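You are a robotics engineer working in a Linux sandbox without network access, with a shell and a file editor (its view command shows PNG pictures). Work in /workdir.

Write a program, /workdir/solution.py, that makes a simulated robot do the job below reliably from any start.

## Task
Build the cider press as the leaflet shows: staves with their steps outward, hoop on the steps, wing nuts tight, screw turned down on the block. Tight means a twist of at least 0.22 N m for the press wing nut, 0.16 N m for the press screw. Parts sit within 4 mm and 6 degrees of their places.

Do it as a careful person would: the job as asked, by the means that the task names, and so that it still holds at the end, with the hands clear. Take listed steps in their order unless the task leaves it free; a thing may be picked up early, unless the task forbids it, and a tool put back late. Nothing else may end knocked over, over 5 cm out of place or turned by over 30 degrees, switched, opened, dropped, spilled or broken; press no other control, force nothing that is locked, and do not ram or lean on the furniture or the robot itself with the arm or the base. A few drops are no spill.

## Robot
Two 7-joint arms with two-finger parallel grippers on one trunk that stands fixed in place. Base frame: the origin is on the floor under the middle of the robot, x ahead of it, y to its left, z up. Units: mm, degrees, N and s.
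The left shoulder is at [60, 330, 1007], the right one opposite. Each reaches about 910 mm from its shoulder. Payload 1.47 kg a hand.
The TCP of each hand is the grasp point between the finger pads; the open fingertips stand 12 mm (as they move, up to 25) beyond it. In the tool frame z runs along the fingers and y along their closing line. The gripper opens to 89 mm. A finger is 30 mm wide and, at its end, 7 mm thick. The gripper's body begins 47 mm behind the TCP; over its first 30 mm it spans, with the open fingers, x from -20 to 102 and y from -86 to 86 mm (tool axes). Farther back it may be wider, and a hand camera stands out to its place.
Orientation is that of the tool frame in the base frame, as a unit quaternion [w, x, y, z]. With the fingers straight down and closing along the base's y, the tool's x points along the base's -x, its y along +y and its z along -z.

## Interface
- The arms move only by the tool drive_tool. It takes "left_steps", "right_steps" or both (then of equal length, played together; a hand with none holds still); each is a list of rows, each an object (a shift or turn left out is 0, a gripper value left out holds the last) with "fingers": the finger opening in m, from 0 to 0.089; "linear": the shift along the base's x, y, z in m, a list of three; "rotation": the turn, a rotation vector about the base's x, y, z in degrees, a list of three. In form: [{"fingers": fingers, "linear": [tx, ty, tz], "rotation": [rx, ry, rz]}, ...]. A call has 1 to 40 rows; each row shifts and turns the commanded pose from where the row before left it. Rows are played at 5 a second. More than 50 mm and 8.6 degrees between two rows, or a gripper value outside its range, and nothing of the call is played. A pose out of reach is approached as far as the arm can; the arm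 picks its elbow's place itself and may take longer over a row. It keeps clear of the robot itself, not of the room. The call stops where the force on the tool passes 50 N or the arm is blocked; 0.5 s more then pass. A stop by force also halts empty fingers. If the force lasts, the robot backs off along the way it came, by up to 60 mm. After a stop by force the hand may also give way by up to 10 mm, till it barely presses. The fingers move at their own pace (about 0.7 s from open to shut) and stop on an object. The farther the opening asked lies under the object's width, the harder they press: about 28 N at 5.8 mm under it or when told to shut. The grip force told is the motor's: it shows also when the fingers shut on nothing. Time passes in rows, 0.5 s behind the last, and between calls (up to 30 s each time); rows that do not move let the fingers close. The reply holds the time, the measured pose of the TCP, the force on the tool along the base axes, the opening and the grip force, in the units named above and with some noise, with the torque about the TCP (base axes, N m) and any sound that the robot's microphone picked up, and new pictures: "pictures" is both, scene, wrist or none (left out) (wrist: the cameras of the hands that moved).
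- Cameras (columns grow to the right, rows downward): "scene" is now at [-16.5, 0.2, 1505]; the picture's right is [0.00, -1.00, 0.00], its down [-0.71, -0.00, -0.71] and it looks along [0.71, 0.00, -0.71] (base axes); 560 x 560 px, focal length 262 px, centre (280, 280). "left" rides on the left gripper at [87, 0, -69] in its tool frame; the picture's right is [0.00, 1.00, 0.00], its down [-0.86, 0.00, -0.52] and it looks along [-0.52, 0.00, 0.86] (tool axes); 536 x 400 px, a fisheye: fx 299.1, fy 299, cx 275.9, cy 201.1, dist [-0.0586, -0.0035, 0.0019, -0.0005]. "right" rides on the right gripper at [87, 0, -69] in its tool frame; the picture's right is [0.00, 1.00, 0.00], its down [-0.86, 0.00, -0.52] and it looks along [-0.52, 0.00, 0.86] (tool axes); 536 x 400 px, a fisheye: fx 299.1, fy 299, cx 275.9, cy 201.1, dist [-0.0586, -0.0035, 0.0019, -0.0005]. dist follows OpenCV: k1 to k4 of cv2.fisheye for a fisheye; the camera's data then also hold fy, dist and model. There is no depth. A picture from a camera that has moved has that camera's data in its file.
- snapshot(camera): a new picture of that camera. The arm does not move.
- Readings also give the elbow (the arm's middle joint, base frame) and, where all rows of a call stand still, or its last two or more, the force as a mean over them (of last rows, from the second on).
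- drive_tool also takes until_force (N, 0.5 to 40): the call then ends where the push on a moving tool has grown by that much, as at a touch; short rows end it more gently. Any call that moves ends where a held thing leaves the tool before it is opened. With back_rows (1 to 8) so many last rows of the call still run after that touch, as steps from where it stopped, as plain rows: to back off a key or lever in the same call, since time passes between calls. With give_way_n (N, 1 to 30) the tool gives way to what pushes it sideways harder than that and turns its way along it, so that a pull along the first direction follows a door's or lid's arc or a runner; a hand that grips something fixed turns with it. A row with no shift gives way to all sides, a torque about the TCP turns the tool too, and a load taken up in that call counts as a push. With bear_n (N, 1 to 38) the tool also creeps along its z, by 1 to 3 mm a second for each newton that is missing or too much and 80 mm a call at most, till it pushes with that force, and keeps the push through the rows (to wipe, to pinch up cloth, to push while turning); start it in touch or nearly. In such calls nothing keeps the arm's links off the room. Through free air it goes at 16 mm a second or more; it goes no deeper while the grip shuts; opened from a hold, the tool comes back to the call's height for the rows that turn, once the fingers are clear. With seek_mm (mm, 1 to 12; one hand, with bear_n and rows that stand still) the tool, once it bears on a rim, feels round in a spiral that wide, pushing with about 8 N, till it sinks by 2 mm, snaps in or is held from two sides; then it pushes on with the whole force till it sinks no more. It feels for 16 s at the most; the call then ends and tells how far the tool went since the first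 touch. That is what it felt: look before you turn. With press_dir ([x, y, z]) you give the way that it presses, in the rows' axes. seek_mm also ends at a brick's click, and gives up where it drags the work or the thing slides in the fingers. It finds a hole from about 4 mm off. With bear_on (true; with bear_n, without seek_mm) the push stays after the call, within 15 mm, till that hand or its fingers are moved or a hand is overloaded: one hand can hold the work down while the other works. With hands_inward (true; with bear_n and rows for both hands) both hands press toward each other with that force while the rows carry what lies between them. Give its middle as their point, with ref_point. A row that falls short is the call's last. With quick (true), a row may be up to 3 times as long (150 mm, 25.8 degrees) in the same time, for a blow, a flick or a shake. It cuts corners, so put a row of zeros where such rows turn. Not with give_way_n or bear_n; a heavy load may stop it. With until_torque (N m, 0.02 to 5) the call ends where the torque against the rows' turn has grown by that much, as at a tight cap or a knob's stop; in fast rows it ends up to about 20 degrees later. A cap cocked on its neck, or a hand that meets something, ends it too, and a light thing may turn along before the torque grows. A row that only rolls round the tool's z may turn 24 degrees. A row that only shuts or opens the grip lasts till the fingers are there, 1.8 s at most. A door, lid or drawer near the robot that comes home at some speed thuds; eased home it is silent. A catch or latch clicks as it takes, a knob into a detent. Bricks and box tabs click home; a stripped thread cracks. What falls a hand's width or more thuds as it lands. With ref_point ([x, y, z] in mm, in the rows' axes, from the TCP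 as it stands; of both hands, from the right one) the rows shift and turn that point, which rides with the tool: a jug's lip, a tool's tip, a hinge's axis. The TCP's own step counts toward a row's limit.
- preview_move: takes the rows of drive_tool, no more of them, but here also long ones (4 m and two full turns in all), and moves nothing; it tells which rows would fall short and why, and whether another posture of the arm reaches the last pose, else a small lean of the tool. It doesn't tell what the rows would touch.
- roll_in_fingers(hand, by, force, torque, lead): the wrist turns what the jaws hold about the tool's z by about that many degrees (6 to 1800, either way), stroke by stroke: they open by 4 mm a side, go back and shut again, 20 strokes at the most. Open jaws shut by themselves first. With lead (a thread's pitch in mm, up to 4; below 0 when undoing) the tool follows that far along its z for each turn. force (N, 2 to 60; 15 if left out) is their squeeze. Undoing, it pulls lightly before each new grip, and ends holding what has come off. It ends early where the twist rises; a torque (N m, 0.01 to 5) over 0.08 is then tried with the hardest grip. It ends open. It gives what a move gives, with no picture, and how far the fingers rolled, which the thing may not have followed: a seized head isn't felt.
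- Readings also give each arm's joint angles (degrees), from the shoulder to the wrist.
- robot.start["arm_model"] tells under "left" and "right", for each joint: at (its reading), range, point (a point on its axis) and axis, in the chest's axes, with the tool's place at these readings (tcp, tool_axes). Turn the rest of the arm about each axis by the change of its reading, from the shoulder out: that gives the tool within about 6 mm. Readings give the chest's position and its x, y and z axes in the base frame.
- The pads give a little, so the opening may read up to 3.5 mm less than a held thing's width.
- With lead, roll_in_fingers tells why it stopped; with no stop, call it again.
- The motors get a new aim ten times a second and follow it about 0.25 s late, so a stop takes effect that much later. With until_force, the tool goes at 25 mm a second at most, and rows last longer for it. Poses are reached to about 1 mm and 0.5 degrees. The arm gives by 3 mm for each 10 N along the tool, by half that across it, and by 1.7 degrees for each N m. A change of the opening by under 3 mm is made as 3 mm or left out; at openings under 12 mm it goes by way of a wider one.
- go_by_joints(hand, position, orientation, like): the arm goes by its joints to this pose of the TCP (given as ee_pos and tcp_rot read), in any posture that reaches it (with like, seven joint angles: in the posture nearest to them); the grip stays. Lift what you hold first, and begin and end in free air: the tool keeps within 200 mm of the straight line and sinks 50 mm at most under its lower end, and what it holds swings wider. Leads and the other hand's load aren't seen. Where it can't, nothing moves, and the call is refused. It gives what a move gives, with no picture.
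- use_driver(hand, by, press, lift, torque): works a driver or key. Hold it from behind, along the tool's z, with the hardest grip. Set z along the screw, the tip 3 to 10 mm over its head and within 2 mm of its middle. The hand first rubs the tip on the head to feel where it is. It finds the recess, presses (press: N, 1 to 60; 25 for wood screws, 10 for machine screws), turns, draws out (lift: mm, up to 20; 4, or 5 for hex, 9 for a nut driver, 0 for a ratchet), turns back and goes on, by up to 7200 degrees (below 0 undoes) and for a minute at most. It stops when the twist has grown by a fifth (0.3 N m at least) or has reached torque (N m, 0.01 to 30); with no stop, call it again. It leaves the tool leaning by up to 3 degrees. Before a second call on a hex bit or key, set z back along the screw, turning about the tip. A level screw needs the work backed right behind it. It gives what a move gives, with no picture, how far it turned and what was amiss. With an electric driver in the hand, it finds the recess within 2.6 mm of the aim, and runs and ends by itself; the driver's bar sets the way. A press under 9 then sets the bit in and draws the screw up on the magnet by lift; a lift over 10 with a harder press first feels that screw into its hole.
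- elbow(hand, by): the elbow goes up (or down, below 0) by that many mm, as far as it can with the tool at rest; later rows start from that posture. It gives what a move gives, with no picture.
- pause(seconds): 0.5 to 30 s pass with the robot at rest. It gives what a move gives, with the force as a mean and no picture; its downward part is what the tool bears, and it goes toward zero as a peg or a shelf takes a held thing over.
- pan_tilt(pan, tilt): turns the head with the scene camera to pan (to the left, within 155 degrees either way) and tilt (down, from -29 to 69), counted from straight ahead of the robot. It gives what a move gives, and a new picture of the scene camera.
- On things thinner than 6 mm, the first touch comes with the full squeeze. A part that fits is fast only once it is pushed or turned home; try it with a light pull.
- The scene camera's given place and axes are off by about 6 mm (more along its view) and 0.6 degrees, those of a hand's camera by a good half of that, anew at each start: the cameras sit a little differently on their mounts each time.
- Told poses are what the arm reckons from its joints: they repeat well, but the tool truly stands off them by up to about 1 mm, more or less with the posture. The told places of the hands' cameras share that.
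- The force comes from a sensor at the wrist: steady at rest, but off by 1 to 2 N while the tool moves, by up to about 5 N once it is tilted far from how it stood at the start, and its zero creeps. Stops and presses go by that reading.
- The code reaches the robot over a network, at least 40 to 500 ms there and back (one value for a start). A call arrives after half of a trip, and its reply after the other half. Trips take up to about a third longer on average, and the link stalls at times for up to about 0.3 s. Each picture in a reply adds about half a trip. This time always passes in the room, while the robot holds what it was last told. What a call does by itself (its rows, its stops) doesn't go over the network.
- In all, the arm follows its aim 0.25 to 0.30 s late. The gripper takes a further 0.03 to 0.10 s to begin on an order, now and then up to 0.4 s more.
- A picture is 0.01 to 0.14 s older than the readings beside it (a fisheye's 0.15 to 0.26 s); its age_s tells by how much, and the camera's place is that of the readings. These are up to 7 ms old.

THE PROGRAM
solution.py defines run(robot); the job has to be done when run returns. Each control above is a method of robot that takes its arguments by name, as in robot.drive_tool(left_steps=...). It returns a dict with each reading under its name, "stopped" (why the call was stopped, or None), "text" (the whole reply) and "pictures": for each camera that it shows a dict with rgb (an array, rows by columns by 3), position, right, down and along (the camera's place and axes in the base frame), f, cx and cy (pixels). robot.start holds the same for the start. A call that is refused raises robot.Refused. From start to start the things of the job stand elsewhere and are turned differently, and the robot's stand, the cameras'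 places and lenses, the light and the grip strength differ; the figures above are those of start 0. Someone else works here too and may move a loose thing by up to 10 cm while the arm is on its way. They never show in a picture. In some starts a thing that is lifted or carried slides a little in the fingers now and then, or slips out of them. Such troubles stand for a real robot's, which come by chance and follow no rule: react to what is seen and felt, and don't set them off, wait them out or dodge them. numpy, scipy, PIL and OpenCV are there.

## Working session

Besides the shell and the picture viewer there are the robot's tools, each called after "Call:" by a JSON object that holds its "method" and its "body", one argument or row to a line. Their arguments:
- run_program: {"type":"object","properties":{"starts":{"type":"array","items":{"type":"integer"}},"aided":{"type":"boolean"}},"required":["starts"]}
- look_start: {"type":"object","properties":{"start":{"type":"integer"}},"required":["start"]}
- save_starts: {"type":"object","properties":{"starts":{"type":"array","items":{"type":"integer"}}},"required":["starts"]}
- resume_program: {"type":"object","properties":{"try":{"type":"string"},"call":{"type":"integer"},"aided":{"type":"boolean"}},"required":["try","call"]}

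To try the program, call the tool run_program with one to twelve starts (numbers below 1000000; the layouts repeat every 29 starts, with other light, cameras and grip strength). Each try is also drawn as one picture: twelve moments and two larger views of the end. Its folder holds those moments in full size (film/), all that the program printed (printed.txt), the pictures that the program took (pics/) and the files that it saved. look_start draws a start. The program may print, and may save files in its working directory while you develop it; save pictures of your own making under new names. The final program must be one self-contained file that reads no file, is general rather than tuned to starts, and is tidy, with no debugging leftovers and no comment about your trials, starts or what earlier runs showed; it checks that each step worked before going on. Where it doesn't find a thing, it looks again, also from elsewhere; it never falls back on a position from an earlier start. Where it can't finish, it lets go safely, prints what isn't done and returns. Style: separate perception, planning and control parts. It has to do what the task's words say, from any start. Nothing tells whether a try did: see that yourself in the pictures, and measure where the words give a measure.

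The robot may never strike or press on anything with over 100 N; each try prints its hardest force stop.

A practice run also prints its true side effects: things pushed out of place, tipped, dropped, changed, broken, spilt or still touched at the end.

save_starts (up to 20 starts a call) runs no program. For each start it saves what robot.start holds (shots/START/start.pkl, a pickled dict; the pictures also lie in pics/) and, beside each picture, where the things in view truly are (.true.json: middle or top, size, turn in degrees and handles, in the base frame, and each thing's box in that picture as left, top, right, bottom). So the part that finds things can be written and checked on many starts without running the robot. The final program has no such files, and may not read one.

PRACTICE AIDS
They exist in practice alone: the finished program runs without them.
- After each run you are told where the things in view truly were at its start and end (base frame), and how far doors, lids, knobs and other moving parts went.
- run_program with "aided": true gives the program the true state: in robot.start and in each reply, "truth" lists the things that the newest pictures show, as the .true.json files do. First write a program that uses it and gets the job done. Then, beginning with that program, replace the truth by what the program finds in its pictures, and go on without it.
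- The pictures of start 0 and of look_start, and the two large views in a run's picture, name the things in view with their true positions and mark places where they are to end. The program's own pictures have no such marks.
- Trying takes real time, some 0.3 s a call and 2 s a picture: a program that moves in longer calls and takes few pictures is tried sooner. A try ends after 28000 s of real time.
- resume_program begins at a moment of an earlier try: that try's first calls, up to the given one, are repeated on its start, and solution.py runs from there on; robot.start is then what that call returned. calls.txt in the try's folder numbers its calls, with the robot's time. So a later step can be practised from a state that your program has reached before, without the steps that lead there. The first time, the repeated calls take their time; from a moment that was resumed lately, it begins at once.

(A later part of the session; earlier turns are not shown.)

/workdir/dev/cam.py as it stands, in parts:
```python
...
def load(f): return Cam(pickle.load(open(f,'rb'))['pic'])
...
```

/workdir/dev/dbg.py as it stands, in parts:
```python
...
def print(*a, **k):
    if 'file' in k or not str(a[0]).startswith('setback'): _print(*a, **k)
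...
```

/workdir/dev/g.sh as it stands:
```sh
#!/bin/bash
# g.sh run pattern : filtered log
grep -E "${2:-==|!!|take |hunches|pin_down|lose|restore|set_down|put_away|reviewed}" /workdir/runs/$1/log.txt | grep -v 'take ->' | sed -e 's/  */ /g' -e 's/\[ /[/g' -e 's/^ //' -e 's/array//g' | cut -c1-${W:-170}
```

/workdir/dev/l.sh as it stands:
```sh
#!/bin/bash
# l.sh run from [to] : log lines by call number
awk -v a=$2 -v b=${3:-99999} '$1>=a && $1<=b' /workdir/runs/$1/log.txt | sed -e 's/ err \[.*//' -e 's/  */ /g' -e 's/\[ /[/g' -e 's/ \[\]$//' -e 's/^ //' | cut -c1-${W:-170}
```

Call:
{"method": "run_program", "body": {
  "starts": [38,39,31,32,33,40,42,43,44,45]
}}

```text
start 38: the program ran to its end; ended at 1940 s after 1036 calls; force stops 0; side effects: none; picture: runs/031_start38/film.png
truly, at the start (base frame, mm): oak stave middle [552.0, 284.0, 806.0], turned -100.0 degrees; oak stave middle [598.0, 276.0, 806.0], turned -100.0 degrees; oak stave middle [643.0, 268.0, 806.0], turned -100.0 degrees; oak stave middle [543.0, 233.0, 806.0], turned -100.0 degrees; oak stave middle [589.0, 225.0, 806.0], turned -100.0 degrees; oak stave middle [634.0, 217.0, 806.0], turned -100.0 degrees; oak stave middle [583.0, -229.0, 806.0], turned -76.0 degrees; oak stave middle [628.0, -218.0, 806.0], turned -76.0 degrees; oak stave middle [673.0, -206.0, 806.0], turned -76.0 degrees; oak stave middle [596.0, -279.0, 806.0], turned -76.0 degrees; oak stave middle [641.0, -268.0, 806.0], turned -76.0 degrees; oak stave middle [686.0, -257.0, 806.0], turned -76.0 degrees; basket hoop middle [819.0, 344.0, 751.0], turned -66.0 degrees; pressing block middle [796.0, -249.0, 805.0], turned -93.0 degrees; crossbeam middle [549.0, -14.0, 753.0], turned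 -83.0 degrees; brass collar middle [594.0, 346.0, 744.0], turned -91.0 degrees
truly, at the end (base frame, mm): oak stave middle [805.0, 45.0, 820.0], turned 120.0 degrees; oak stave middle [710.0, -51.0, 820.0], turned -30.0 degrees; oak stave middle [745.0, -60.0, 820.0], turned 0.0 degrees; oak stave middle [815.0, 10.0, 820.0], turned 90.0 degrees; oak stave middle [806.0, -25.0, 820.0], turned 60.0 degrees; oak stave middle [780.0, 70.0, 820.0], turned 150.0 degrees; oak stave middle [684.0, -25.0, 820.0], turned -60.0 degrees; oak stave middle [685.0, 45.0, 820.0], turned -120.0 degrees; oak stave middle [745.0, 80.0, 820.0], turned -180.0 degrees; oak stave middle [675.0, 10.0, 820.0], turned -90.0 degrees; oak stave middle [780.0, -51.0, 820.0], turned 29.0 degrees; oak stave middle [709.0, 71.0, 820.0], turned -150.0 degrees; basket hoop middle [744.0, 9.0, 866.0], turned -90.0 degrees; pressing block middle [746.0, 11.0, 845.0], turned -62.0 degrees; crossbeam middle [745.0, 10.0, 943.0], turned -90.0 degrees; brass collar middle [745.0, 132.0, 960.0], turned -127.0 degrees
the press is built
[]

start 39: the program ran to its end; ended at 2223 s after 1005 calls; force stops 0; side effects: none; picture: runs/031_start39/film.png
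truly, at the start (base frame, mm): oak stave middle [533.0, 302.0, 806.0], turned -92.0 degrees; oak stave middle [579.0, 300.0, 806.0], turned -92.0 degrees; oak stave middle [625.0, 299.0, 806.0], turned -92.0 degrees; oak stave middle [532.0, 250.0, 806.0], turned -92.0 degrees; oak stave middle [577.0, 248.0, 806.0], turned -92.0 degrees; oak stave middle [623.0, 247.0, 806.0], turned -92.0 degrees; oak stave middle [566.0, -223.0, 806.0], turned -83.0 degrees; oak stave middle [612.0, -217.0, 806.0], turned -83.0 degrees; oak stave middle [658.0, -212.0, 806.0], turned -83.0 degrees; oak stave middle [572.0, -274.0, 806.0], turned -83.0 degrees; oak stave middle [618.0, -269.0, 806.0], turned -83.0 degrees; oak stave middle [664.0, -264.0, 806.0], turned -83.0 degrees; basket hoop middle [758.0, 334.0, 751.0], turned -89.0 degrees; pressing block middle [780.0, -242.0, 805.0], turned -107.0 degrees; crossbeam middle [563.0, 16.0, 753.0], turned -99.0 degrees; brass collar middle [544.0, 394.0, 744.0], turned -121.0 degrees
truly, at the end (base frame, mm): oak stave middle [806.0, -25.0, 820.0], turned 60.0 degrees; oak stave middle [684.0, -25.0, 820.0], turned -60.0 degrees; oak stave middle [745.0, -60.0, 820.0], turned 0.0 degrees; oak stave middle [815.0, 10.0, 820.0], turned 90.0 degrees; oak stave middle [710.0, -50.0, 820.0], turned -30.0 degrees; oak stave middle [780.0, 70.0, 820.0], turned 150.0 degrees; oak stave middle [806.0, 45.0, 820.0], turned 120.0 degrees; oak stave middle [685.0, 45.0, 820.0], turned -120.0 degrees; oak stave middle [745.0, 80.0, 820.0], turned -180.0 degrees; oak stave middle [675.0, 10.0, 820.0], turned -90.0 degrees; oak stave middle [780.0, -50.0, 820.0], turned 31.0 degrees; oak stave middle [710.0, 70.0, 820.0], turned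 -150.0 degrees; basket hoop middle [744.0, 11.0, 866.0], turned -90.0 degrees; pressing block middle [746.0, 11.0, 845.0], turned -76.0 degrees; crossbeam middle [744.0, 10.0, 943.0], turned -90.0 degrees; brass collar middle [745.0, 131.0, 960.0], turned -129.0 degrees
the press is built
[]

start 31: the program ran to its end; ended at 2180 s after 1197 calls; force stops 0; side effects: none; picture: runs/031_start31/film.png
truly, at the start (base frame, mm): oak stave middle [546.0, 299.0, 806.0], turned -95.0 degrees; oak stave middle [592.0, 295.0, 806.0], turned -95.0 degrees; oak stave middle [638.0, 291.0, 806.0], turned -95.0 degrees; oak stave middle [541.0, 247.0, 806.0], turned -95.0 degrees; oak stave middle [587.0, 243.0, 806.0], turned -95.0 degrees; oak stave middle [633.0, 239.0, 806.0], turned -95.0 degrees; oak stave middle [593.0, -214.0, 806.0], turned -96.0 degrees; oak stave middle [639.0, -219.0, 806.0], turned -96.0 degrees; oak stave middle [685.0, -223.0, 806.0], turned -96.0 degrees; oak stave middle [588.0, -266.0, 806.0], turned -96.0 degrees; oak stave middle [634.0, -270.0, 806.0], turned -96.0 degrees; oak stave middle [680.0, -275.0, 806.0], turned -96.0 degrees; basket hoop middle [760.0, 316.0, 751.0], turned -93.0 degrees; pressing block middle [806.0, -237.0, 805.0], turned -90.0 degrees; crossbeam middle [577.0, -10.0, 753.0], turned -98.0 degrees; brass collar middle [576.0, 405.0, 744.0], turned -73.0 degrees
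truly, at the end (base frame, mm): oak stave middle [806.0, 45.0, 820.0], turned 120.0 degrees; oak stave middle [684.0, -26.0, 820.0], turned -60.0 degrees; oak stave middle [745.0, -61.0, 820.0], turned 0.0 degrees; oak stave middle [815.0, 10.0, 820.0], turned 91.0 degrees; oak stave middle [805.0, -25.0, 820.0], turned 60.0 degrees; oak stave middle [780.0, 70.0, 820.0], turned 150.0 degrees; oak stave middle [710.0, -51.0, 820.0], turned -30.0 degrees; oak stave middle [710.0, 70.0, 820.0], turned -150.0 degrees; oak stave middle [745.0, 79.0, 820.0], turned 180.0 degrees; oak stave middle [675.0, 10.0, 820.0], turned -90.0 degrees; oak stave middle [780.0, -51.0, 820.0], turned 30.0 degrees; oak stave middle [684.0, 45.0, 820.0], turned -121.0 degrees; basket hoop middle [744.0, 10.0, 866.0], turned -90.0 degrees; pressing block middle [745.0, 10.0, 845.0], turned -61.0 degrees; crossbeam middle [744.0, 10.0, 943.0], turned -90.0 degrees; brass collar middle [746.0, 132.0, 960.0], turned 143.0 degrees
the press is built
['15:collar is no longer where it w']

start 32: the program ran to its end; ended at 2634 s after 1399 calls; force stops 0; side effects: none; picture: runs/031_start32/film.png
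truly, at the start (base frame, mm): oak stave middle [578.0, 295.0, 806.0], turned -91.0 degrees; oak stave middle [624.0, 294.0, 806.0], turned -91.0 degrees; oak stave middle [670.0, 294.0, 806.0], turned -91.0 degrees; oak stave middle [577.0, 243.0, 806.0], turned -91.0 degrees; oak stave middle [623.0, 242.0, 806.0], turned -91.0 degrees; oak stave middle [669.0, 242.0, 806.0], turned -91.0 degrees; oak stave middle [599.0, -211.0, 806.0], turned -95.0 degrees; oak stave middle [645.0, -215.0, 806.0], turned -95.0 degrees; oak stave middle [691.0, -219.0, 806.0], turned -95.0 degrees; oak stave middle [595.0, -263.0, 806.0], turned -95.0 degrees; oak stave middle [641.0, -267.0, 806.0], turned -95.0 degrees; oak stave middle [686.0, -271.0, 806.0], turned -95.0 degrees; basket hoop middle [846.0, 342.0, 751.0], turned -91.0 degrees; pressing block middle [805.0, -254.0, 805.0], turned -79.0 degrees; crossbeam middle [592.0, 39.0, 753.0], turned -93.0 degrees; brass collar middle [576.0, 379.0, 744.0], turned -87.0 degrees
truly, at the end (base frame, mm): oak stave middle [806.0, -25.0, 820.0], turned 60.0 degrees; oak stave middle [710.0, -51.0, 820.0], turned -30.0 degrees; oak stave middle [745.0, 79.0, 820.0], turned -180.0 degrees; oak stave middle [815.0, 9.0, 820.0], turned 90.0 degrees; oak stave middle [745.0, -60.0, 820.0], turned 0.0 degrees; oak stave middle [780.0, 70.0, 820.0], turned 150.0 degrees; oak stave middle [684.0, -25.0, 820.0], turned -61.0 degrees; oak stave middle [710.0, 70.0, 820.0], turned -150.0 degrees; oak stave middle [806.0, 45.0, 820.0], turned 120.0 degrees; oak stave middle [675.0, 10.0, 820.0], turned -90.0 degrees; oak stave middle [780.0, -51.0, 820.0], turned 30.0 degrees; oak stave middle [684.0, 45.0, 820.0], turned -120.0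 degrees; basket hoop middle [745.0, 9.0, 866.0], turned -86.0 degrees; pressing block middle [745.0, 10.0, 845.0], turned -52.0 degrees; crossbeam middle [745.0, 9.0, 943.0], turned -90.0 degrees; brass collar middle [746.0, 131.0, 960.0], turned -99.0 degrees
the press is built
['15:collar slipped out of the fing', '15:collar slipped out of the fing', '0:tave can be brought to its pla', '0:tave can be brought to its pla']

start 33: the program ran to its end; ended at 2373 s after 1120 calls; force stops 0; side effects: none; picture: runs/031_start33/film.png
truly, at the start (base frame, mm): oak stave middle [575.0, 274.0, 806.0], turned -85.0 degrees; oak stave middle [621.0, 279.0, 806.0], turned -85.0 degrees; oak stave middle [667.0, 283.0, 806.0], turned -85.0 degrees; oak stave middle [580.0, 223.0, 806.0], turned -85.0 degrees; oak stave middle [626.0, 227.0, 806.0], turned -85.0 degrees; oak stave middle [671.0, 231.0, 806.0], turned -85.0 degrees; oak stave middle [590.0, -198.0, 806.0], turned -94.0 degrees; oak stave middle [636.0, -201.0, 806.0], turned -94.0 degrees; oak stave middle [682.0, -204.0, 806.0], turned -94.0 degrees; oak stave middle [587.0, -250.0, 806.0], turned -94.0 degrees; oak stave middle [633.0, -253.0, 806.0], turned -94.0 degrees; oak stave middle [679.0, -256.0, 806.0], turned -94.0 degrees; basket hoop middle [795.0, 297.0, 751.0], turned -90.0 degrees; pressing block middle [819.0, -245.0, 805.0], turned -90.0 degrees; crossbeam middle [569.0, 20.0, 753.0], turned -77.0 degrees; brass collar middle [669.0, 440.0, 744.0], turned -57.0 degrees
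truly, at the end (base frame, mm): oak stave middle [806.0, -25.0, 820.0], turned 60.0 degrees; oak stave middle [685.0, -25.0, 820.0], turned -61.0 degrees; oak stave middle [745.0, -61.0, 820.0], turned 0.0 degrees; oak stave middle [815.0, 10.0, 820.0], turned 90.0 degrees; oak stave middle [710.0, -51.0, 820.0], turned -30.0 degrees; oak stave middle [780.0, 70.0, 820.0], turned 150.0 degrees; oak stave middle [675.0, 9.0, 820.0], turned -90.0 degrees; oak stave middle [710.0, 71.0, 820.0], turned -150.0 degrees; oak stave middle [745.0, 79.0, 820.0], turned 180.0 degrees; oak stave middle [806.0, 45.0, 820.0], turned 120.0 degrees; oak stave middle [780.0, -51.0, 820.0], turned 30.0 degrees; oak stave middle [684.0, 45.0, 820.0], turned -119.0 degrees; basket hoop middle [744.0, 9.0, 866.0], turned -90.0 degrees; pressing block middle [746.0, 10.0, 845.0], turned -76.0 degrees; crossbeam middle [745.0, 9.0, 943.0], turned -90.0 degrees; brass collar middle [746.0, 131.0, 960.0], turned 53.0 degrees
the press is built
['8:left arm has no free way']

start 40: the program ran to its end; ended at 2292 s after 1145 calls; force stops 0; side effects: none; picture: runs/031_start40/film.png
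truly, at the start (base frame, mm): oak stave middle [579.0, 274.0, 806.0], turned -94.0 degrees; oak stave middle [625.0, 271.0, 806.0], turned -94.0 degrees; oak stave middle [671.0, 268.0, 806.0], turned -94.0 degrees; oak stave middle [575.0, 222.0, 806.0], turned -94.0 degrees; oak stave middle [621.0, 219.0, 806.0], turned -94.0 degrees; oak stave middle [667.0, 216.0, 806.0], turned -94.0 degrees; oak stave middle [565.0, -190.0, 806.0], turned -96.0 degrees; oak stave middle [611.0, -195.0, 806.0], turned -96.0 degrees; oak stave middle [657.0, -200.0, 806.0], turned -96.0 degrees; oak stave middle [560.0, -242.0, 806.0], turned -96.0 degrees; oak stave middle [606.0, -247.0, 806.0], turned -96.0 degrees; oak stave middle [651.0, -252.0, 806.0], turned -96.0 degrees; basket hoop middle [790.0, 305.0, 751.0], turned -90.0 degrees; pressing block middle [818.0, -250.0, 805.0], turned -77.0 degrees; crossbeam middle [558.0, 21.0, 753.0], turned -79.0 degrees; brass collar middle [626.0, 436.0, 744.0], turned -105.0 degrees
truly, at the end (base frame, mm): oak stave middle [684.0, -25.0, 820.0], turned -60.0 degrees; oak stave middle [710.0, -51.0, 820.0], turned -30.0 degrees; oak stave middle [709.0, 70.0, 820.0], turned -150.0 degrees; oak stave middle [806.0, -26.0, 820.0], turned 60.0 degrees; oak stave middle [745.0, -60.0, 820.0], turned 0.0 degrees; oak stave middle [780.0, 70.0, 820.0], turned 150.0 degrees; oak stave middle [815.0, 10.0, 820.0], turned 90.0 degrees; oak stave middle [780.0, -51.0, 820.0], turned 30.0 degrees; oak stave middle [745.0, 80.0, 820.0], turned 180.0 degrees; oak stave middle [806.0, 44.0, 820.0], turned 120.0 degrees; oak stave middle [675.0, 10.0, 820.0], turned -90.0 degrees; oak stave middle [685.0, 45.0, 820.0], turned -120.0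 degrees; basket hoop middle [744.0, 9.0, 866.0], turned -90.0 degrees; pressing block middle [746.0, 9.0, 845.0], turned -69.0 degrees; crossbeam middle [745.0, 9.0, 943.0], turned -90.0 degrees; brass collar middle [745.0, 132.0, 960.0], turned -128.0 degrees
the press is built
['17:wing nut is not on its thread']

start 42: the program ran to its end; ended at 2288 s after 1111 calls; force stops 0; side effects: none; picture: runs/031_start42/film.png
truly, at the start (base frame, mm): oak stave middle [557.0, 277.0, 806.0], turned -94.0 degrees; oak stave middle [602.0, 274.0, 806.0], turned -94.0 degrees; oak stave middle [648.0, 271.0, 806.0], turned -94.0 degrees; oak stave middle [553.0, 225.0, 806.0], turned -94.0 degrees; oak stave middle [599.0, 222.0, 806.0], turned -94.0 degrees; oak stave middle [645.0, 219.0, 806.0], turned -94.0 degrees; oak stave middle [584.0, -224.0, 806.0], turned -82.0 degrees; oak stave middle [630.0, -218.0, 806.0], turned -82.0 degrees; oak stave middle [675.0, -212.0, 806.0], turned -82.0 degrees; oak stave middle [591.0, -276.0, 806.0], turned -82.0 degrees; oak stave middle [637.0, -269.0, 806.0], turned -82.0 degrees; oak stave middle [682.0, -263.0, 806.0], turned -82.0 degrees; basket hoop middle [779.0, 347.0, 751.0], turned -85.0 degrees; pressing block middle [809.0, -259.0, 805.0], turned -95.0 degrees; crossbeam middle [607.0, -1.0, 753.0], turned -90.0 degrees; brass collar middle [534.0, 384.0, 744.0], turned -116.0 degrees
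truly, at the end (base frame, mm): oak stave middle [806.0, 44.0, 820.0], turned 120.0 degrees; oak stave middle [710.0, -51.0, 820.0], turned -30.0 degrees; oak stave middle [745.0, -60.0, 820.0], turned 0.0 degrees; oak stave middle [815.0, 10.0, 820.0], turned 90.0 degrees; oak stave middle [805.0, -25.0, 820.0], turned 60.0 degrees; oak stave middle [779.0, 70.0, 820.0], turned 150.0 degrees; oak stave middle [684.0, -25.0, 820.0], turned -60.0 degrees; oak stave middle [710.0, 70.0, 820.0], turned -149.0 degrees; oak stave middle [746.0, 79.0, 820.0], turned 180.0 degrees; oak stave middle [675.0, 10.0, 820.0], turned -90.0 degrees; oak stave middle [780.0, -51.0, 820.0], turned 30.0 degrees; oak stave middle [685.0, 45.0, 820.0], turned -120.0 degrees; basket hoop middle [744.0, 8.0, 866.0], turned -90.0 degrees; pressing block middle [747.0, 10.0, 845.0], turned -66.0 degrees; crossbeam middle [675.0, 481.0, 753.0], turned 150.0 degrees; brass collar middle [534.0, 384.0, 744.0], turned -116.0 degrees
not done: crossbeam, collar, collar, wing nut, wing nut, screw
['1:stave slipped out of the finge', '6:stave slipped out of the finge', '6:stave slipped out of the finge', '14:fingers met something over the', '14:crossbeam had to be pushed out', '14:robot refused go_by_joints: it', '14:fingers met something over the', '14:fingers met something over the', '14:fingers met something over the']

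start 43: the program ran to its end; ended at 2026 s after 1068 calls; force stops 0; side effects: none; picture: runs/031_start43/film.png
truly, at the start (base frame, mm): oak stave middle [549.0, 278.0, 806.0], turned -92.0 degrees; oak stave middle [595.0, 277.0, 806.0], turned -92.0 degrees; oak stave middle [641.0, 276.0, 806.0], turned -92.0 degrees; oak stave middle [548.0, 226.0, 806.0], turned -92.0 degrees; oak stave middle [594.0, 225.0, 806.0], turned -92.0 degrees; oak stave middle [640.0, 224.0, 806.0], turned -92.0 degrees; oak stave middle [584.0, -190.0, 806.0], turned -109.0 degrees; oak stave middle [627.0, -205.0, 806.0], turned -109.0 degrees; oak stave middle [671.0, -220.0, 806.0], turned -109.0 degrees; oak stave middle [567.0, -240.0, 806.0], turned -109.0 degrees; oak stave middle [610.0, -254.0, 806.0], turned -109.0 degrees; oak stave middle [654.0, -269.0, 806.0], turned -109.0 degrees; basket hoop middle [818.0, 295.0, 751.0], turned -117.0 degrees; pressing block middle [784.0, -258.0, 805.0], turned -85.0 degrees; crossbeam middle [567.0, 8.0, 753.0], turned -92.0 degrees; brass collar middle [535.0, 364.0, 744.0], turned -96.0 degrees
truly, at the end (base frame, mm): oak stave middle [805.0, -25.0, 820.0], turned 60.0 degrees; oak stave middle [675.0, 9.0, 820.0], turned -90.0 degrees; oak stave middle [710.0, -51.0, 820.0], turned -30.0 degrees; oak stave middle [815.0, 10.0, 820.0], turned 89.0 degrees; oak stave middle [684.0, -25.0, 820.0], turned -60.0 degrees; oak stave middle [780.0, 70.0, 820.0], turned 150.0 degrees; oak stave middle [779.0, -51.0, 820.0], turned 30.0 degrees; oak stave middle [710.0, 70.0, 820.0], turned -150.0 degrees; oak stave middle [745.0, 80.0, 820.0], turned -180.0 degrees; oak stave middle [805.0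, 45.0, 820.0], turned 120.0 degrees; oak stave middle [745.0, -60.0, 820.0], turned 1.0 degrees; oak stave middle [684.0, 45.0, 820.0], turned -120.0 degrees; basket hoop middle [743.0, 11.0, 866.0], turned -91.0 degrees; pressing block middle [745.0, 10.0, 845.0], turned -50.0 degrees; crossbeam middle [744.0, 9.0, 943.0], turned -90.0 degrees; brass collar middle [745.0, 131.0, 960.0], turned -140.0 degrees
the press is built
[]

start 44: the program ran to its end; ended at 2141 s after 1167 calls; force stops 0; side effects: none; picture: runs/031_start44/film.png
truly, at the start (base frame, mm): oak stave middle [580.0, 298.0, 806.0], turned -100.0 degrees; oak stave middle [625.0, 290.0, 806.0], turned -100.0 degrees; oak stave middle [671.0, 282.0, 806.0], turned -100.0 degrees; oak stave middle [571.0, 247.0, 806.0], turned -100.0 degrees; oak stave middle [617.0, 239.0, 806.0], turned -100.0 degrees; oak stave middle [662.0, 231.0, 806.0], turned -100.0 degrees; oak stave middle [597.0, -229.0, 806.0], turned -86.0 degrees; oak stave middle [643.0, -226.0, 806.0], turned -86.0 degrees; oak stave middle [689.0, -223.0, 806.0], turned -86.0 degrees; oak stave middle [600.0, -280.0, 806.0], turned -86.0 degrees; oak stave middle [646.0, -277.0, 806.0], turned -86.0 degrees; oak stave middle [692.0, -274.0, 806.0], turned -86.0 degrees; basket hoop middle [849.0, 318.0, 751.0], turned -78.0 degrees; pressing block middle [796.0, -221.0, 805.0], turned -90.0 degrees; crossbeam middle [548.0, -7.0, 753.0], turned -89.0 degrees; brass collar middle [547.0, 364.0, 744.0], turned -96.0 degrees
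truly, at the end (base frame, mm): oak stave middle [806.0, -25.0, 820.0], turned 60.0 degrees; oak stave middle [710.0, -50.0, 820.0], turned -30.0 degrees; oak stave middle [745.0, 80.0, 820.0], turned 180.0 degrees; oak stave middle [815.0, 9.0, 820.0], turned 90.0 degrees; oak stave middle [745.0, -60.0, 820.0], turned 0.0 degrees; oak stave middle [779.0, 70.0, 820.0], turned 150.0 degrees; oak stave middle [684.0, -25.0, 820.0], turned -60.0 degrees; oak stave middle [709.0, 70.0, 820.0], turned -150.0 degrees; oak stave middle [806.0, 45.0, 820.0], turned 120.0 degrees; oak stave middle [675.0, 10.0, 820.0], turned -90.0 degrees; oak stave middle [780.0, -51.0, 820.0], turned 31.0 degrees; oak stave middle [684.0, 45.0, 820.0], turned -120.0 degrees; basket hoop middle [745.0, 8.0, 866.0], turned -90.0 degrees; pressing block middle [745.0, 11.0, 845.0], turned -61.0 degrees; crossbeam middle [745.0, 10.0, 943.0], turned -90.0 degrees; brass collar middle [745.0, 131.0, 960.0], turned 174.0 degrees
the press is built
['18:fingers missed the wing nut']

start 45: the program ran to its end; ended at 2022 s after 1038 calls; force stops 0; side effects: none; picture: runs/031_start45/film.png
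truly, at the start (base frame, mm): oak stave middle [574.0, 283.0, 806.0], turned -90.0 degrees; oak stave middle [620.0, 283.0, 806.0], turned -90.0 degrees; oak stave middle [666.0, 284.0, 806.0], turned -90.0 degrees; oak stave middle [574.0, 231.0, 806.0], turned -90.0 degrees; oak stave middle [620.0, 231.0, 806.0], turned -90.0 degrees; oak stave middle [666.0, 232.0, 806.0], turned -90.0 degrees; oak stave middle [579.0, -212.0, 806.0], turned -90.0 degrees; oak stave middle [625.0, -212.0, 806.0], turned -90.0 degrees; oak stave middle [671.0, -212.0, 806.0], turned -90.0 degrees; oak stave middle [579.0, -264.0, 806.0], turned -90.0 degrees; oak stave middle [625.0, -264.0, 806.0], turned -90.0 degrees; oak stave middle [671.0, -264.0, 806.0], turned -90.0 degrees; basket hoop middle [832.0, 293.0, 751.0], turned -114.0 degrees; pressing block middle [789.0, -245.0, 805.0], turned -93.0 degrees; crossbeam middle [567.0, -10.0, 753.0], turned -89.0 degrees; brass collar middle [593.0, 427.0, 744.0], turned -82.0 degrees
truly, at the end (base frame, mm): oak stave middle [806.0, -25.0, 820.0], turned 60.0 degrees; oak stave middle [684.0, -25.0, 820.0], turned -60.0 degrees; oak stave middle [745.0, -60.0, 820.0], turned 0.0 degrees; oak stave middle [815.0, 9.0, 820.0], turned 90.0 degrees; oak stave middle [709.0, -51.0, 820.0], turned -30.0 degrees; oak stave middle [780.0, 70.0, 820.0], turned 150.0 degrees; oak stave middle [806.0, 45.0, 820.0], turned 120.0 degrees; oak stave middle [684.0, 45.0, 820.0], turned -120.0 degrees; oak stave middle [745.0, 80.0, 820.0], turned -180.0 degrees; oak stave middle [675.0, 9.0, 820.0], turned -90.0 degrees; oak stave middle [780.0, -51.0, 820.0], turned 30.0 degrees; oak stave middle [710.0, 70.0, 820.0], turned -150.0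 degrees; basket hoop middle [744.0, 11.0, 866.0], turned -90.0 degrees; pressing block middle [746.0, 11.0, 845.0], turned -63.0 degrees; crossbeam middle [745.0, 9.0, 943.0], turned -90.0 degrees; brass collar middle [745.0, 132.0, 960.0], turned -23.0 degrees
the press is built
[]
```

```bash
cd /workdir; W=230 dev/g.sh 031_start42 '==|!!|take |hunches|pin_down|lose|restore|set_down|put_away|push|> go_by|refus' | awk '/step 13/{f=1} f' | head -70
```

```text
673 1343 == step 13 BLOCK real 1719
677 1350 take block right [809. -258.4 805.4] lean0 to [744.8 10.2 780.4] e100 h2>30 tilt30>30 w36 drop0 st559/603 real 1724
701 1402 set_down -> [0.5 -0.4 -2. 0.4 0. 0.1]
701 1402 == step 14 BEAM real 1770
702 1402 take crossbeam right [606.5 -0.3 753.4] lean0 to [744.8 10.2 930.4] e52 h90>90 tilt56>56 w36 drop10 st488/634 real 1772
708 1419 !! take Missed('the fingers met something over the crossbeam')
708 1419 !! TROUBLE Missed('the fingers met something over the crossbeam')
708 1419 == review real 1782
750 1478 lose BEAM [606.6 -0.4 753.1]
750 1478 hunches BEAM [([607., -0., 753.]), ([610., 27., 795.]), ([606., -34., 800.]), ([608., -62., 753.])] 12s
768 1527 pin_down BEAM (([607.3, -0.6, 753.6]), 'lean0 s0.62 q0.40') 27s
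768 1527 restore BEAM [607.3 -0.6 753.6] lean0
768 1527 == step 14 BEAM real 1884
772 1562 push left [607.3 -0.6 753.6] [599. 171. 767. 71. -0. -0.] [599. 111. 767. 71. -0. -0.]
778 1575 !! TROUBLE Trouble('the crossbeam had to be pushed out into the open')
778 1575 == review real 2086
801 1609 !! TROUBLE Trouble('the robot refused go_by_joints: it found no way there; nothing moved')
801 1609 == review real 2104
840 1661 == step 14 BEAM real 2144
844 1686 take crossbeam left [607.7 -47.5 753.4] lean0 to [745. 320. 740.4] e0 h-89>120 tilt0>-0 w36 drop0 st595/605 real 2163
850 1698 !! take Missed('the fingers met something over the crossbeam')
850 1698 !! TROUBLE Missed('the fingers met something over the crossbeam')
850 1698 == review real 2170
891 1755 lose BEAM [607.5 -47.3 752.9]
891 1755 hunches BEAM [([607., -47., 753.]), ([607., -102., 752.]), ([613., -31., 807.]), ([605., 15., 751.])] 11s
909 1808 pin_down BEAM (([607.4, -46.9, 752.6]), 'lean0 s0.69 q0.46') 28s
909 1808 restore BEAM [607.4 -46.9 752.6] lean0
909 1808 == step 14 BEAM real 2277
910 1808 take crossbeam left [607.4 -46.9 752.6] lean0 to [745. 320. 740.4] e0 h-89>120 tilt0>-0 w36 drop0 st594/605 real 2297
916 1852 !! take Missed('the fingers met something over the crossbeam')
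916 1852 !! TROUBLE Missed('the fingers met something over the crossbeam')
916 1852 == review real 2304
954 1913 lose BEAM [607.6 -47.3 752.7]
954 1913 hunches BEAM [([608., -47., 753.]), ([603., -101., 757.]), ([608., -19., 795.]), ([607., -73., 805.])] 9s
972 1966 pin_down BEAM (([608.8, -47.5, 754.7]), 'lean0 s0.61 q0.39') 23s
972 1966 restore BEAM [608.8 -47.5 754.7] lean0
972 1966 == step 14 BEAM real 2397
973 1966 take crossbeam left [608.8 -47.5 754.7] lean0 to [745. 320. 740.4] e0 h91>-60 tilt0>-0 w36 drop0 st596/605 real 2418
979 2008 !! take Missed('the fingers met something over the crossbeam')
979 2008 !! TROUBLE Missed('the fingers met something over the crossbeam')
979 2008 == review real 2425
1020 2070 lose BEAM [607.2 -47.5 751.8]
1020 2070 hunches BEAM [([608., -47., 753.]), ([604., 5., 751.]), ([607., -102., 752.]), ([607., -81., 798.])] 10s
1038 2120 pin_down BEAM (([607.2, -46.9, 752.4]), 'lean0 s0.72 q0.47') 22s
1038 2120 restore BEAM [607.2 -46.9 752.4] lean0
1038 2120 == step 14 BEAM real 2521
1039 2120 take crossbeam left [607.2 -46.9 752.4] lean0 to [745. 320. 740.4] e0 h91>-60 tilt0>-0 w36 drop0 st594/605 real 2540
1062 2199 set_down -> [-0.5 -0.4 -1.8 0.1 0.1 -0.1]
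1062 2199 == step 14 BEAM real 2585
1063 2199 take crossbeam left [744.5 319.5 751.6] lean0 to [710. 480. 740.4] e0 h120>90 tilt0>-0 w36 drop0 st609/592 real 2598
1085 2243 set_down -> [-0.3 0.8 -1.5 -0.1 0. -0.4]
1085 2243 == step 14 BEAM real 2624
1086 2243 take crossbeam left [709.7 480.8 752. ] lean0 to [675. 480. 740.4] e0 h90>150 tilt-0>-0 w36 drop0 st591/558 real 2636
1108 2281 set_down -> [-0.2 1.9 -1.5 -0. -0. 0.2]
```

View /workdir/runs/031_start42/film.png

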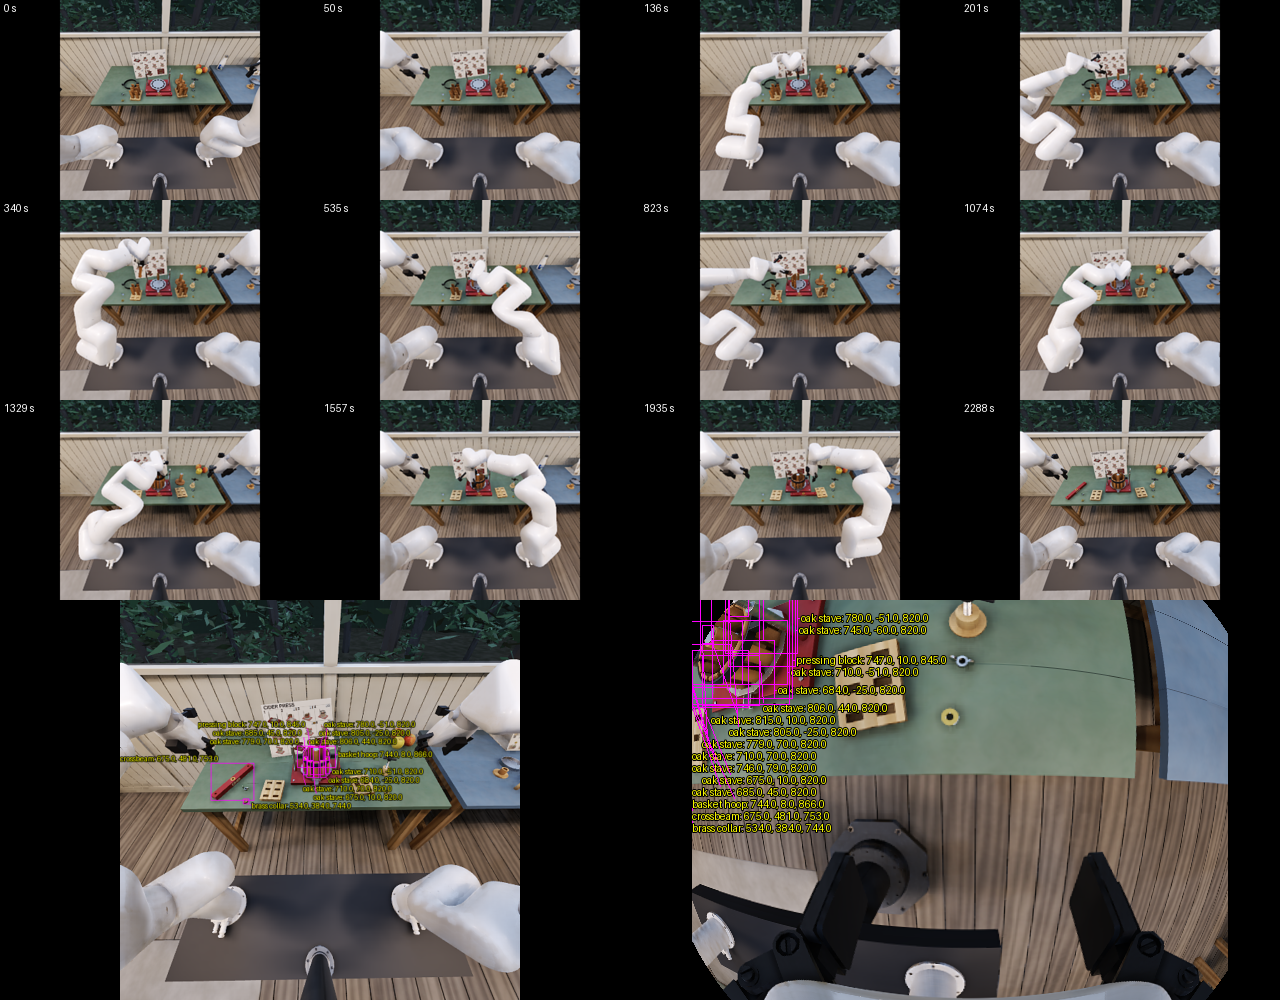

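```bash
cd /workdir; for r in "702 709" "768 779" "844 851" "910 917" "973 980" "1039 1052"; do W=210 dev/l.sh 031_start42 $r | grep -v 'see [A-Z]* 1[0-9] \|hunches'; echo; done | head -80
```

```text
702 1402 can_make -> True
702 1402 take crossbeam right [606.5 -0.3 753.4] lean0 to [744.8 10.2 930.4] e52 h90>90 tilt56>56 w36 drop10 st488/634 real 1772
706 1415 see BEAM 1 d [1. -1.4 -1.3 0.1 0. 0. ] s0.99 a0.70 n528
708 1419 > r [608.7 -42.9 772.6] F [-0.4, -0.6, 1.1] M [-0.09, -0.03, -0.04] w 50.0 ['stopped in rd): the force on the tool changed by as much as']
708 1419 !! take Missed('the fingers met something over the crossbeam')
708 1419 !! TROUBLE Missed('the fingers met something over the crossbeam')
708 1419 == review real 1782
709 1422 > r [607.9 -42.3 817.1] F [-0.6, -0.7, 0.8] M [-0.06, -0.04, -0.06] w 50.0

768 1527 pin_down BEAM (array([607.3, -0.6, 753.6]), 'lean0 s0.62 q0.40') 27s
768 1527 restore BEAM [607.3 -0.6 753.6] lean0
768 1527 reviewed; lost
768 1527 == step 14 BEAM real 1884
772 1562 can_make -> True
772 1562 push left [607.3 -0.6 753.6] [599. 171. 767. 71. -0. -0.] [599. 111. 767. 71. -0. -0.]
776 1570 > l [599.9 171.9 766.9] F [-0.3, -0.5, 0.3] M [0.05, -0.04, -0.01] w 0.0
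777 1574 > l [599.8 110.8 767.7] F [-0.4, 0.4, 0.4] M [0.08, -0.05, 0.0] w 0.0
778 1575 !! TROUBLE Trouble('the crossbeam had to be pushed out into the open')
778 1575 == review real 2086
779 1578 > l [599.9 116.9 811.9] F [-0.4, -0.7, 0.2] M [0.08, -0.04, -0.01] w 0.0

844 1686 can_make -> True
844 1686 take crossbeam left [607.7 -47.5 753.4] lean0 to [745. 320. 740.4] e0 h-89>120 tilt0>-0 w36 drop0 st595/605 real 2163
848 1694 see BEAM 1 d [-0.7 1.4 -2.2 0.2 0. 0. ] s0.96 a0.72 n568
850 1698 > l [608. -54.9 774.4] F [-0.1, 0.2, 0.3] M [-0.05, 0.01, -0.02] w 49.6 ['stopped in r): the force on the tool changed by as much as ']
850 1698 !! take Missed('the fingers met something over the crossbeam')
850 1698 !! TROUBLE Missed('the fingers met something over the crossbeam')
850 1698 == review real 2170
851 1701 > l [607.3 -54.4 819.2] F [-0.2, 0.0, -0.1] M [-0.02, -0.02, -0.02] w 49.6

910 1808 can_make -> True
910 1808 take crossbeam left [607.4 -46.9 752.6] lean0 to [745. 320. 740.4] e0 h-89>120 tilt0>-0 w36 drop0 st594/605 real 2297
914 1848 see BEAM 1 d [-0.3 1. -1.1 0.2 0. -0.1] s0.96 a0.72 n566
916 1852 > l [607.3 -55.5 774.6] F [-0.3, 0.4, 0.8] M [-0.02, -0.12, 0.01] w 49.6 ['stopped in r): the force on the tool changed by as much as ']
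916 1852 !! take Missed('the fingers met something over the crossbeam')
916 1852 !! TROUBLE Missed('the fingers met something over the crossbeam')
916 1852 == review real 2304
917 1855 > l [607.5 -54.7 819.2] F [-0.1, 0.1, 0.0] M [-0.03, 0.0, -0.02] w 49.6

973 1966 can_make -> True
973 1966 take crossbeam left [608.8 -47.5 754.7] lean0 to [745. 320. 740.4] e0 h91>-60 tilt0>-0 w36 drop0 st596/605 real 2418
977 2004 see BEAM 1 d [-1.6 0.1 -2.9 -0. 0. 0.1] s0.98 a0.74 n594
979 2008 > l [608.3 -57. 774.6] F [-0.7, 0.0, -0.3] M [0.02, -0.08, -0.01] w 49.6 ['stopped in r): the force on the tool changed by as much as ']
979 2008 !! take Missed('the fingers met something over the crossbeam')
979 2008 !! TROUBLE Missed('the fingers met something over the crossbeam')
979 2008 == review real 2425
980 2011 > l [608. -56.9 818.7] F [-0.6, 0.1, -0.8] M [-0.03, -0.08, -0.02] w 49.6

1039 2120 can_make -> True
1039 2120 take crossbeam left [607.2 -46.9 752.4] lean0 to [745. 320. 740.4] e0 h91>-60 tilt0>-0 w36 drop0 st594/605 real 2540
1043 2157 see BEAM 1 d [0.2 -0.7 -0.7 -0.1 0. 0. ] s0.98 a0.74 n593
1045 2160 > l [607.9 -57.2 774.5] F [-1.5, 1.0, 2.2] M [-0.04, -0.15, 0.02] w 49.6
1047 2164 > l [606.9 -56.8 822.4] F [-1.1, 0.5, -4.8] M [-0.12, -0.15, -0.01] w 35.9
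1050 2168 see BEAM 1 d [-0.8 -0.2 -1. 0.3 -0.3 -0.1] s0.85 a0.69 n606
1050 2168 check_load -> held [0.2 0.2 -1.4]
1050 2168 take -> w 35.9 q [36. 48. -0. 69. 0. 63. 126.]
1051 2168 carry [606. -41. 808.] [614. 27. 890.] [659. 126. 872.] [695. 207. 848.] [732. 289. 782.] [745. 320. 758.]
```

```bash
cd /workdir; for s in 32 33 40 44; do echo "#### $s"; W=200 dev/g.sh 031_start$s '==|!!|take |hunches|pin_down|lose|restore|put_away|push|sight|tighten|screw_home|reviewed' | awk '{a[NR]=$0} /!! TROUBLE/{for(i=NR-3;i<=NR+9;i++)k[i]=1} END{for(i=1;i<=NR;i++) if(k[i]) print a[i]}' | head -60; done
```

```text
#### 32
563 1134 == step 15 COLLAR real 1761
564 1134 take collar left [575.3 379.2 744.6] lean0 to [744.8 132.2 956.6] e26 h30>-15 tilt20>20 w26 drop0 st371/603 real 1771
579 1167 !! set_down Dropped('the collar slipped out of the fingers')
579 1167 !! TROUBLE Dropped('the collar slipped out of the fingers')
579 1167 lose COLLAR [717.4 193.6 967.4]
579 1167 == review real 1788
621 1229 hunches COLLAR [([705., 214., 745.]), ([995., -518., 744.]), ([995., -569., 742.])] 11s
639 1278 pin_down COLLAR (([705.7, 214.8, 744.3]), 'lean0 s0.54 q0.48') 6s
639 1278 restore COLLAR [705.7 214.8 744.3] lean0
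639 1278 reviewed; lost []
639 1278 == step 15 COLLAR real 1867
640 1278 take collar left [705.7 214.8 744.3] lean0 to [744.8 132.2 956.6] e26 h-19>-15 tilt20>20 w26 drop0 st502/603 real 1872
650 1301 !! take Dropped('the collar slipped out of the fingers')
650 1301 !! TROUBLE Dropped('the collar slipped out of the fingers')
650 1301 lose COLLAR [705. 214.9 774.5]
650 1301 == review real 1881
688 1355 lose STAVE [814.9 10.2 820.6]
688 1355 hunches COLLAR [([705., 214., 745.]), ([986., -519., 743.]), ([997., -572., 742.])] 8s
706 1400 pin_down COLLAR (([704.8, 214.3, 744.5]), 'lean0 s0.61 q0.53') 10s
706 1400 restore COLLAR [704.8 214.3 744.5] lean0
724 1433 pin_down STAVE (([814.7, 10.5, 817.2]), 'lean0 s0.63 q0.42') 19s
724 1433 restore STAVE [814.7 10.5 817.2] lean0
724 1433 reviewed; lost []
724 1433 == step 0 STAVE real 2002
724 1433 !! TROUBLE Trouble('no stave can be brought to its place')
724 1433 == review real 2184
763 1516 lose STAVE [816.3 10.1 817.2]
781 1547 pin_down STAVE (([814.7, 10.7, 817.4]), 'lean0 s0.60 q0.40') 17s
781 1547 restore STAVE [814.7 10.7 817.4] lean0
781 1547 reviewed; lost []
781 1547 == step 0 STAVE real 2272
781 1547 !! TROUBLE Trouble('no stave can be brought to its place')
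781 1547 == review real 2401
817 1626 lose STAVE [813.9 9. 817.3]
835 1658 pin_down STAVE (([815.2, 10.4, 820.1]), 'lean0 s0.54 q0.36') 14s
835 1658 restore STAVE [815.2 10.4 820.1] lean0
835 1658 reviewed; lost []
835 1658 == step 15 COLLAR real 2474
839 1682 take collar left [704.8 214.3 744.5] lean0 to [744.8 132.2 956.6] e26 h-21>-15 tilt20>20 w26 drop0 st502/603 real 2484
865 1723 == step 16 COLLAR real 2515
869 1735 take collar right [565.5 -355. 744.6] lean0 to [744.9 -111.8 956.6] e26 h-45>15 tilt20>20 w26 drop0 st374/608 real 2527
#### 33
265 642 == step 8 STAVE real 952
269 654 take stave left [666.8 283.7 806.7] lean0 to [745.2 -60. 760.6] e20 h-85>0 tilt35>35 w8 drop0 st532/597 real 961
284 674 !! set_down NoWay('the left arm has no free way')
284 674 !! TROUBLE NoWay('the left arm has no free way')
284 674 == review real 1020
284 674 put_away
343 782 reviewed; lost []
343 782 == step 8 STAVE real 1088
347 797 take stave left [676.1 362.6 800.5] lean0 to [745.2 -60. 760.6] e20 h-91>0 tilt40>40 w8 drop0 st582/582 real 1096
374 863 == step 9 STAVE real 1172
375 863 take stave left [625.3 227.6 806.6] lean0 to [710.2 -50.7 760.6] e20 h-85>-30 tilt35>35 w8 drop0 st484/544 real 1181
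398 924 == step 10 STAVE real 1239
399 924 take stave left [620.5 279.3 806.6] lean0 to [684.5 -25.1 760.6] e20 h-85>-60 tilt35>35 w8 drop0 st487/533 real 1251
#### 40
601 1298 sight level 972.5 > 972.5 (end 964.1) heading 165
714 1510 tighten -> 0.043
717 1515 !! screw_home Trouble('the wing nut is not on its thread')
717 1515 !! TROUBLE Trouble('the wing nut is not on its thread')
717 1515 == review real 1823
759 1577 reviewed; lost []
759 1577 == step 17 NUT real 1869
766 1597 sight level 963.3 > 964.1 (end 964.1) heading 129
781 1618 tighten -> 0.519
784 1622 sight level 964.0 > 964.1 (end 964.1) heading 127
784 1622 screw_home -> True
784 1622 == step 18 NUT real 1896
788 1627 take wing nut right [706.1 -250.9 751.9] lean0 to [744.5 -112.9 973.1] e9 h91>15 tilt20>20 w4 drop0 st572/603 real 1898
#### 44
780 1462 == step 18 NUT real 1871
784 1468 take wing nut right [669.1 -351. 752.1] lean0 to [744.4 -112.5 973.4] e9 h-58>15 tilt20>20 w4 drop0 st487/603 real 1875
792 1479 !! take Missed('the fingers missed the wing nut')
792 1479 !! TROUBLE Missed('the fingers missed the wing nut')
792 1479 == review real 1880
831 1534 lose NUT [668.1 -350. 751.8]
831 1534 hunches NUT [([604., -370., 752.])] 24s
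849 1579 pin_down NUT (([603.1, -369.2, 751.8]), 'lean0 s0.49 q0.24') 19s
849 1579 restore NUT [603.1 -369.2 751.8] lean0
849 1579 reviewed; lost []
849 1579 == step 18 NUT real 1996
850 1579 take wing nut right [603.1 -369.2 751.8] lean0 to [744.4 -112.5 973.4] e9 h124>15 tilt20>20 w4 drop0 st533/603 real 2000
875 1633 == step 18 NUT real 2037
```

```bash
cd /workdir; python3 - <<'E'
import glob,json,cv2,numpy as np
fs=sorted(glob.glob('runs/031_start42/pics/*.json'),key=lambda f:int(f.split('/')[-1].split('_')[0]))
out=[]
for f in fs:
    try: d=json.load(open(f))
    except Exception as e: continue
    if 'position' not in d: continue
    p=np.array(d['position'])
    if abs(p[0]-608)<6 and p[2]<960 and abs(p[1])<170: print(f.split('/')[-1],p.round(),np.round(d['along'],2)); out.append(f)
ims=[cv2.imread(f.replace('.json','.png')) for f in (out[0],out[1],out[-3],out[-1])]
cv2.imwrite('v/a.png',cv2.resize(np.vstack([np.hstack(ims[:2]),np.hstack(ims[2:])]),None,fx=1.4,fy=1.4,interpolation=cv2.INTER_CUBIC))
E
```

```text
762_right.json [607. -50. 924.] [ 0.    0.43 -0.9 ]
907_left.json [ 608. -142.  887.] [-0.01  0.51 -0.86]
975_left.json [ 608. -142.  887.] [-0.01  0.52 -0.85]
1039_left.json [607.  29. 889.] [ 0.01 -0.51 -0.86]
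1107_left.json [605.  32. 887.] [ 0.01 -0.52 -0.85]
1112_left.json [604.  30. 892.] [ 0.01 -0.52 -0.86]
1114_left.json [604.  30. 902.] [ 0.01 -0.52 -0.86]
```

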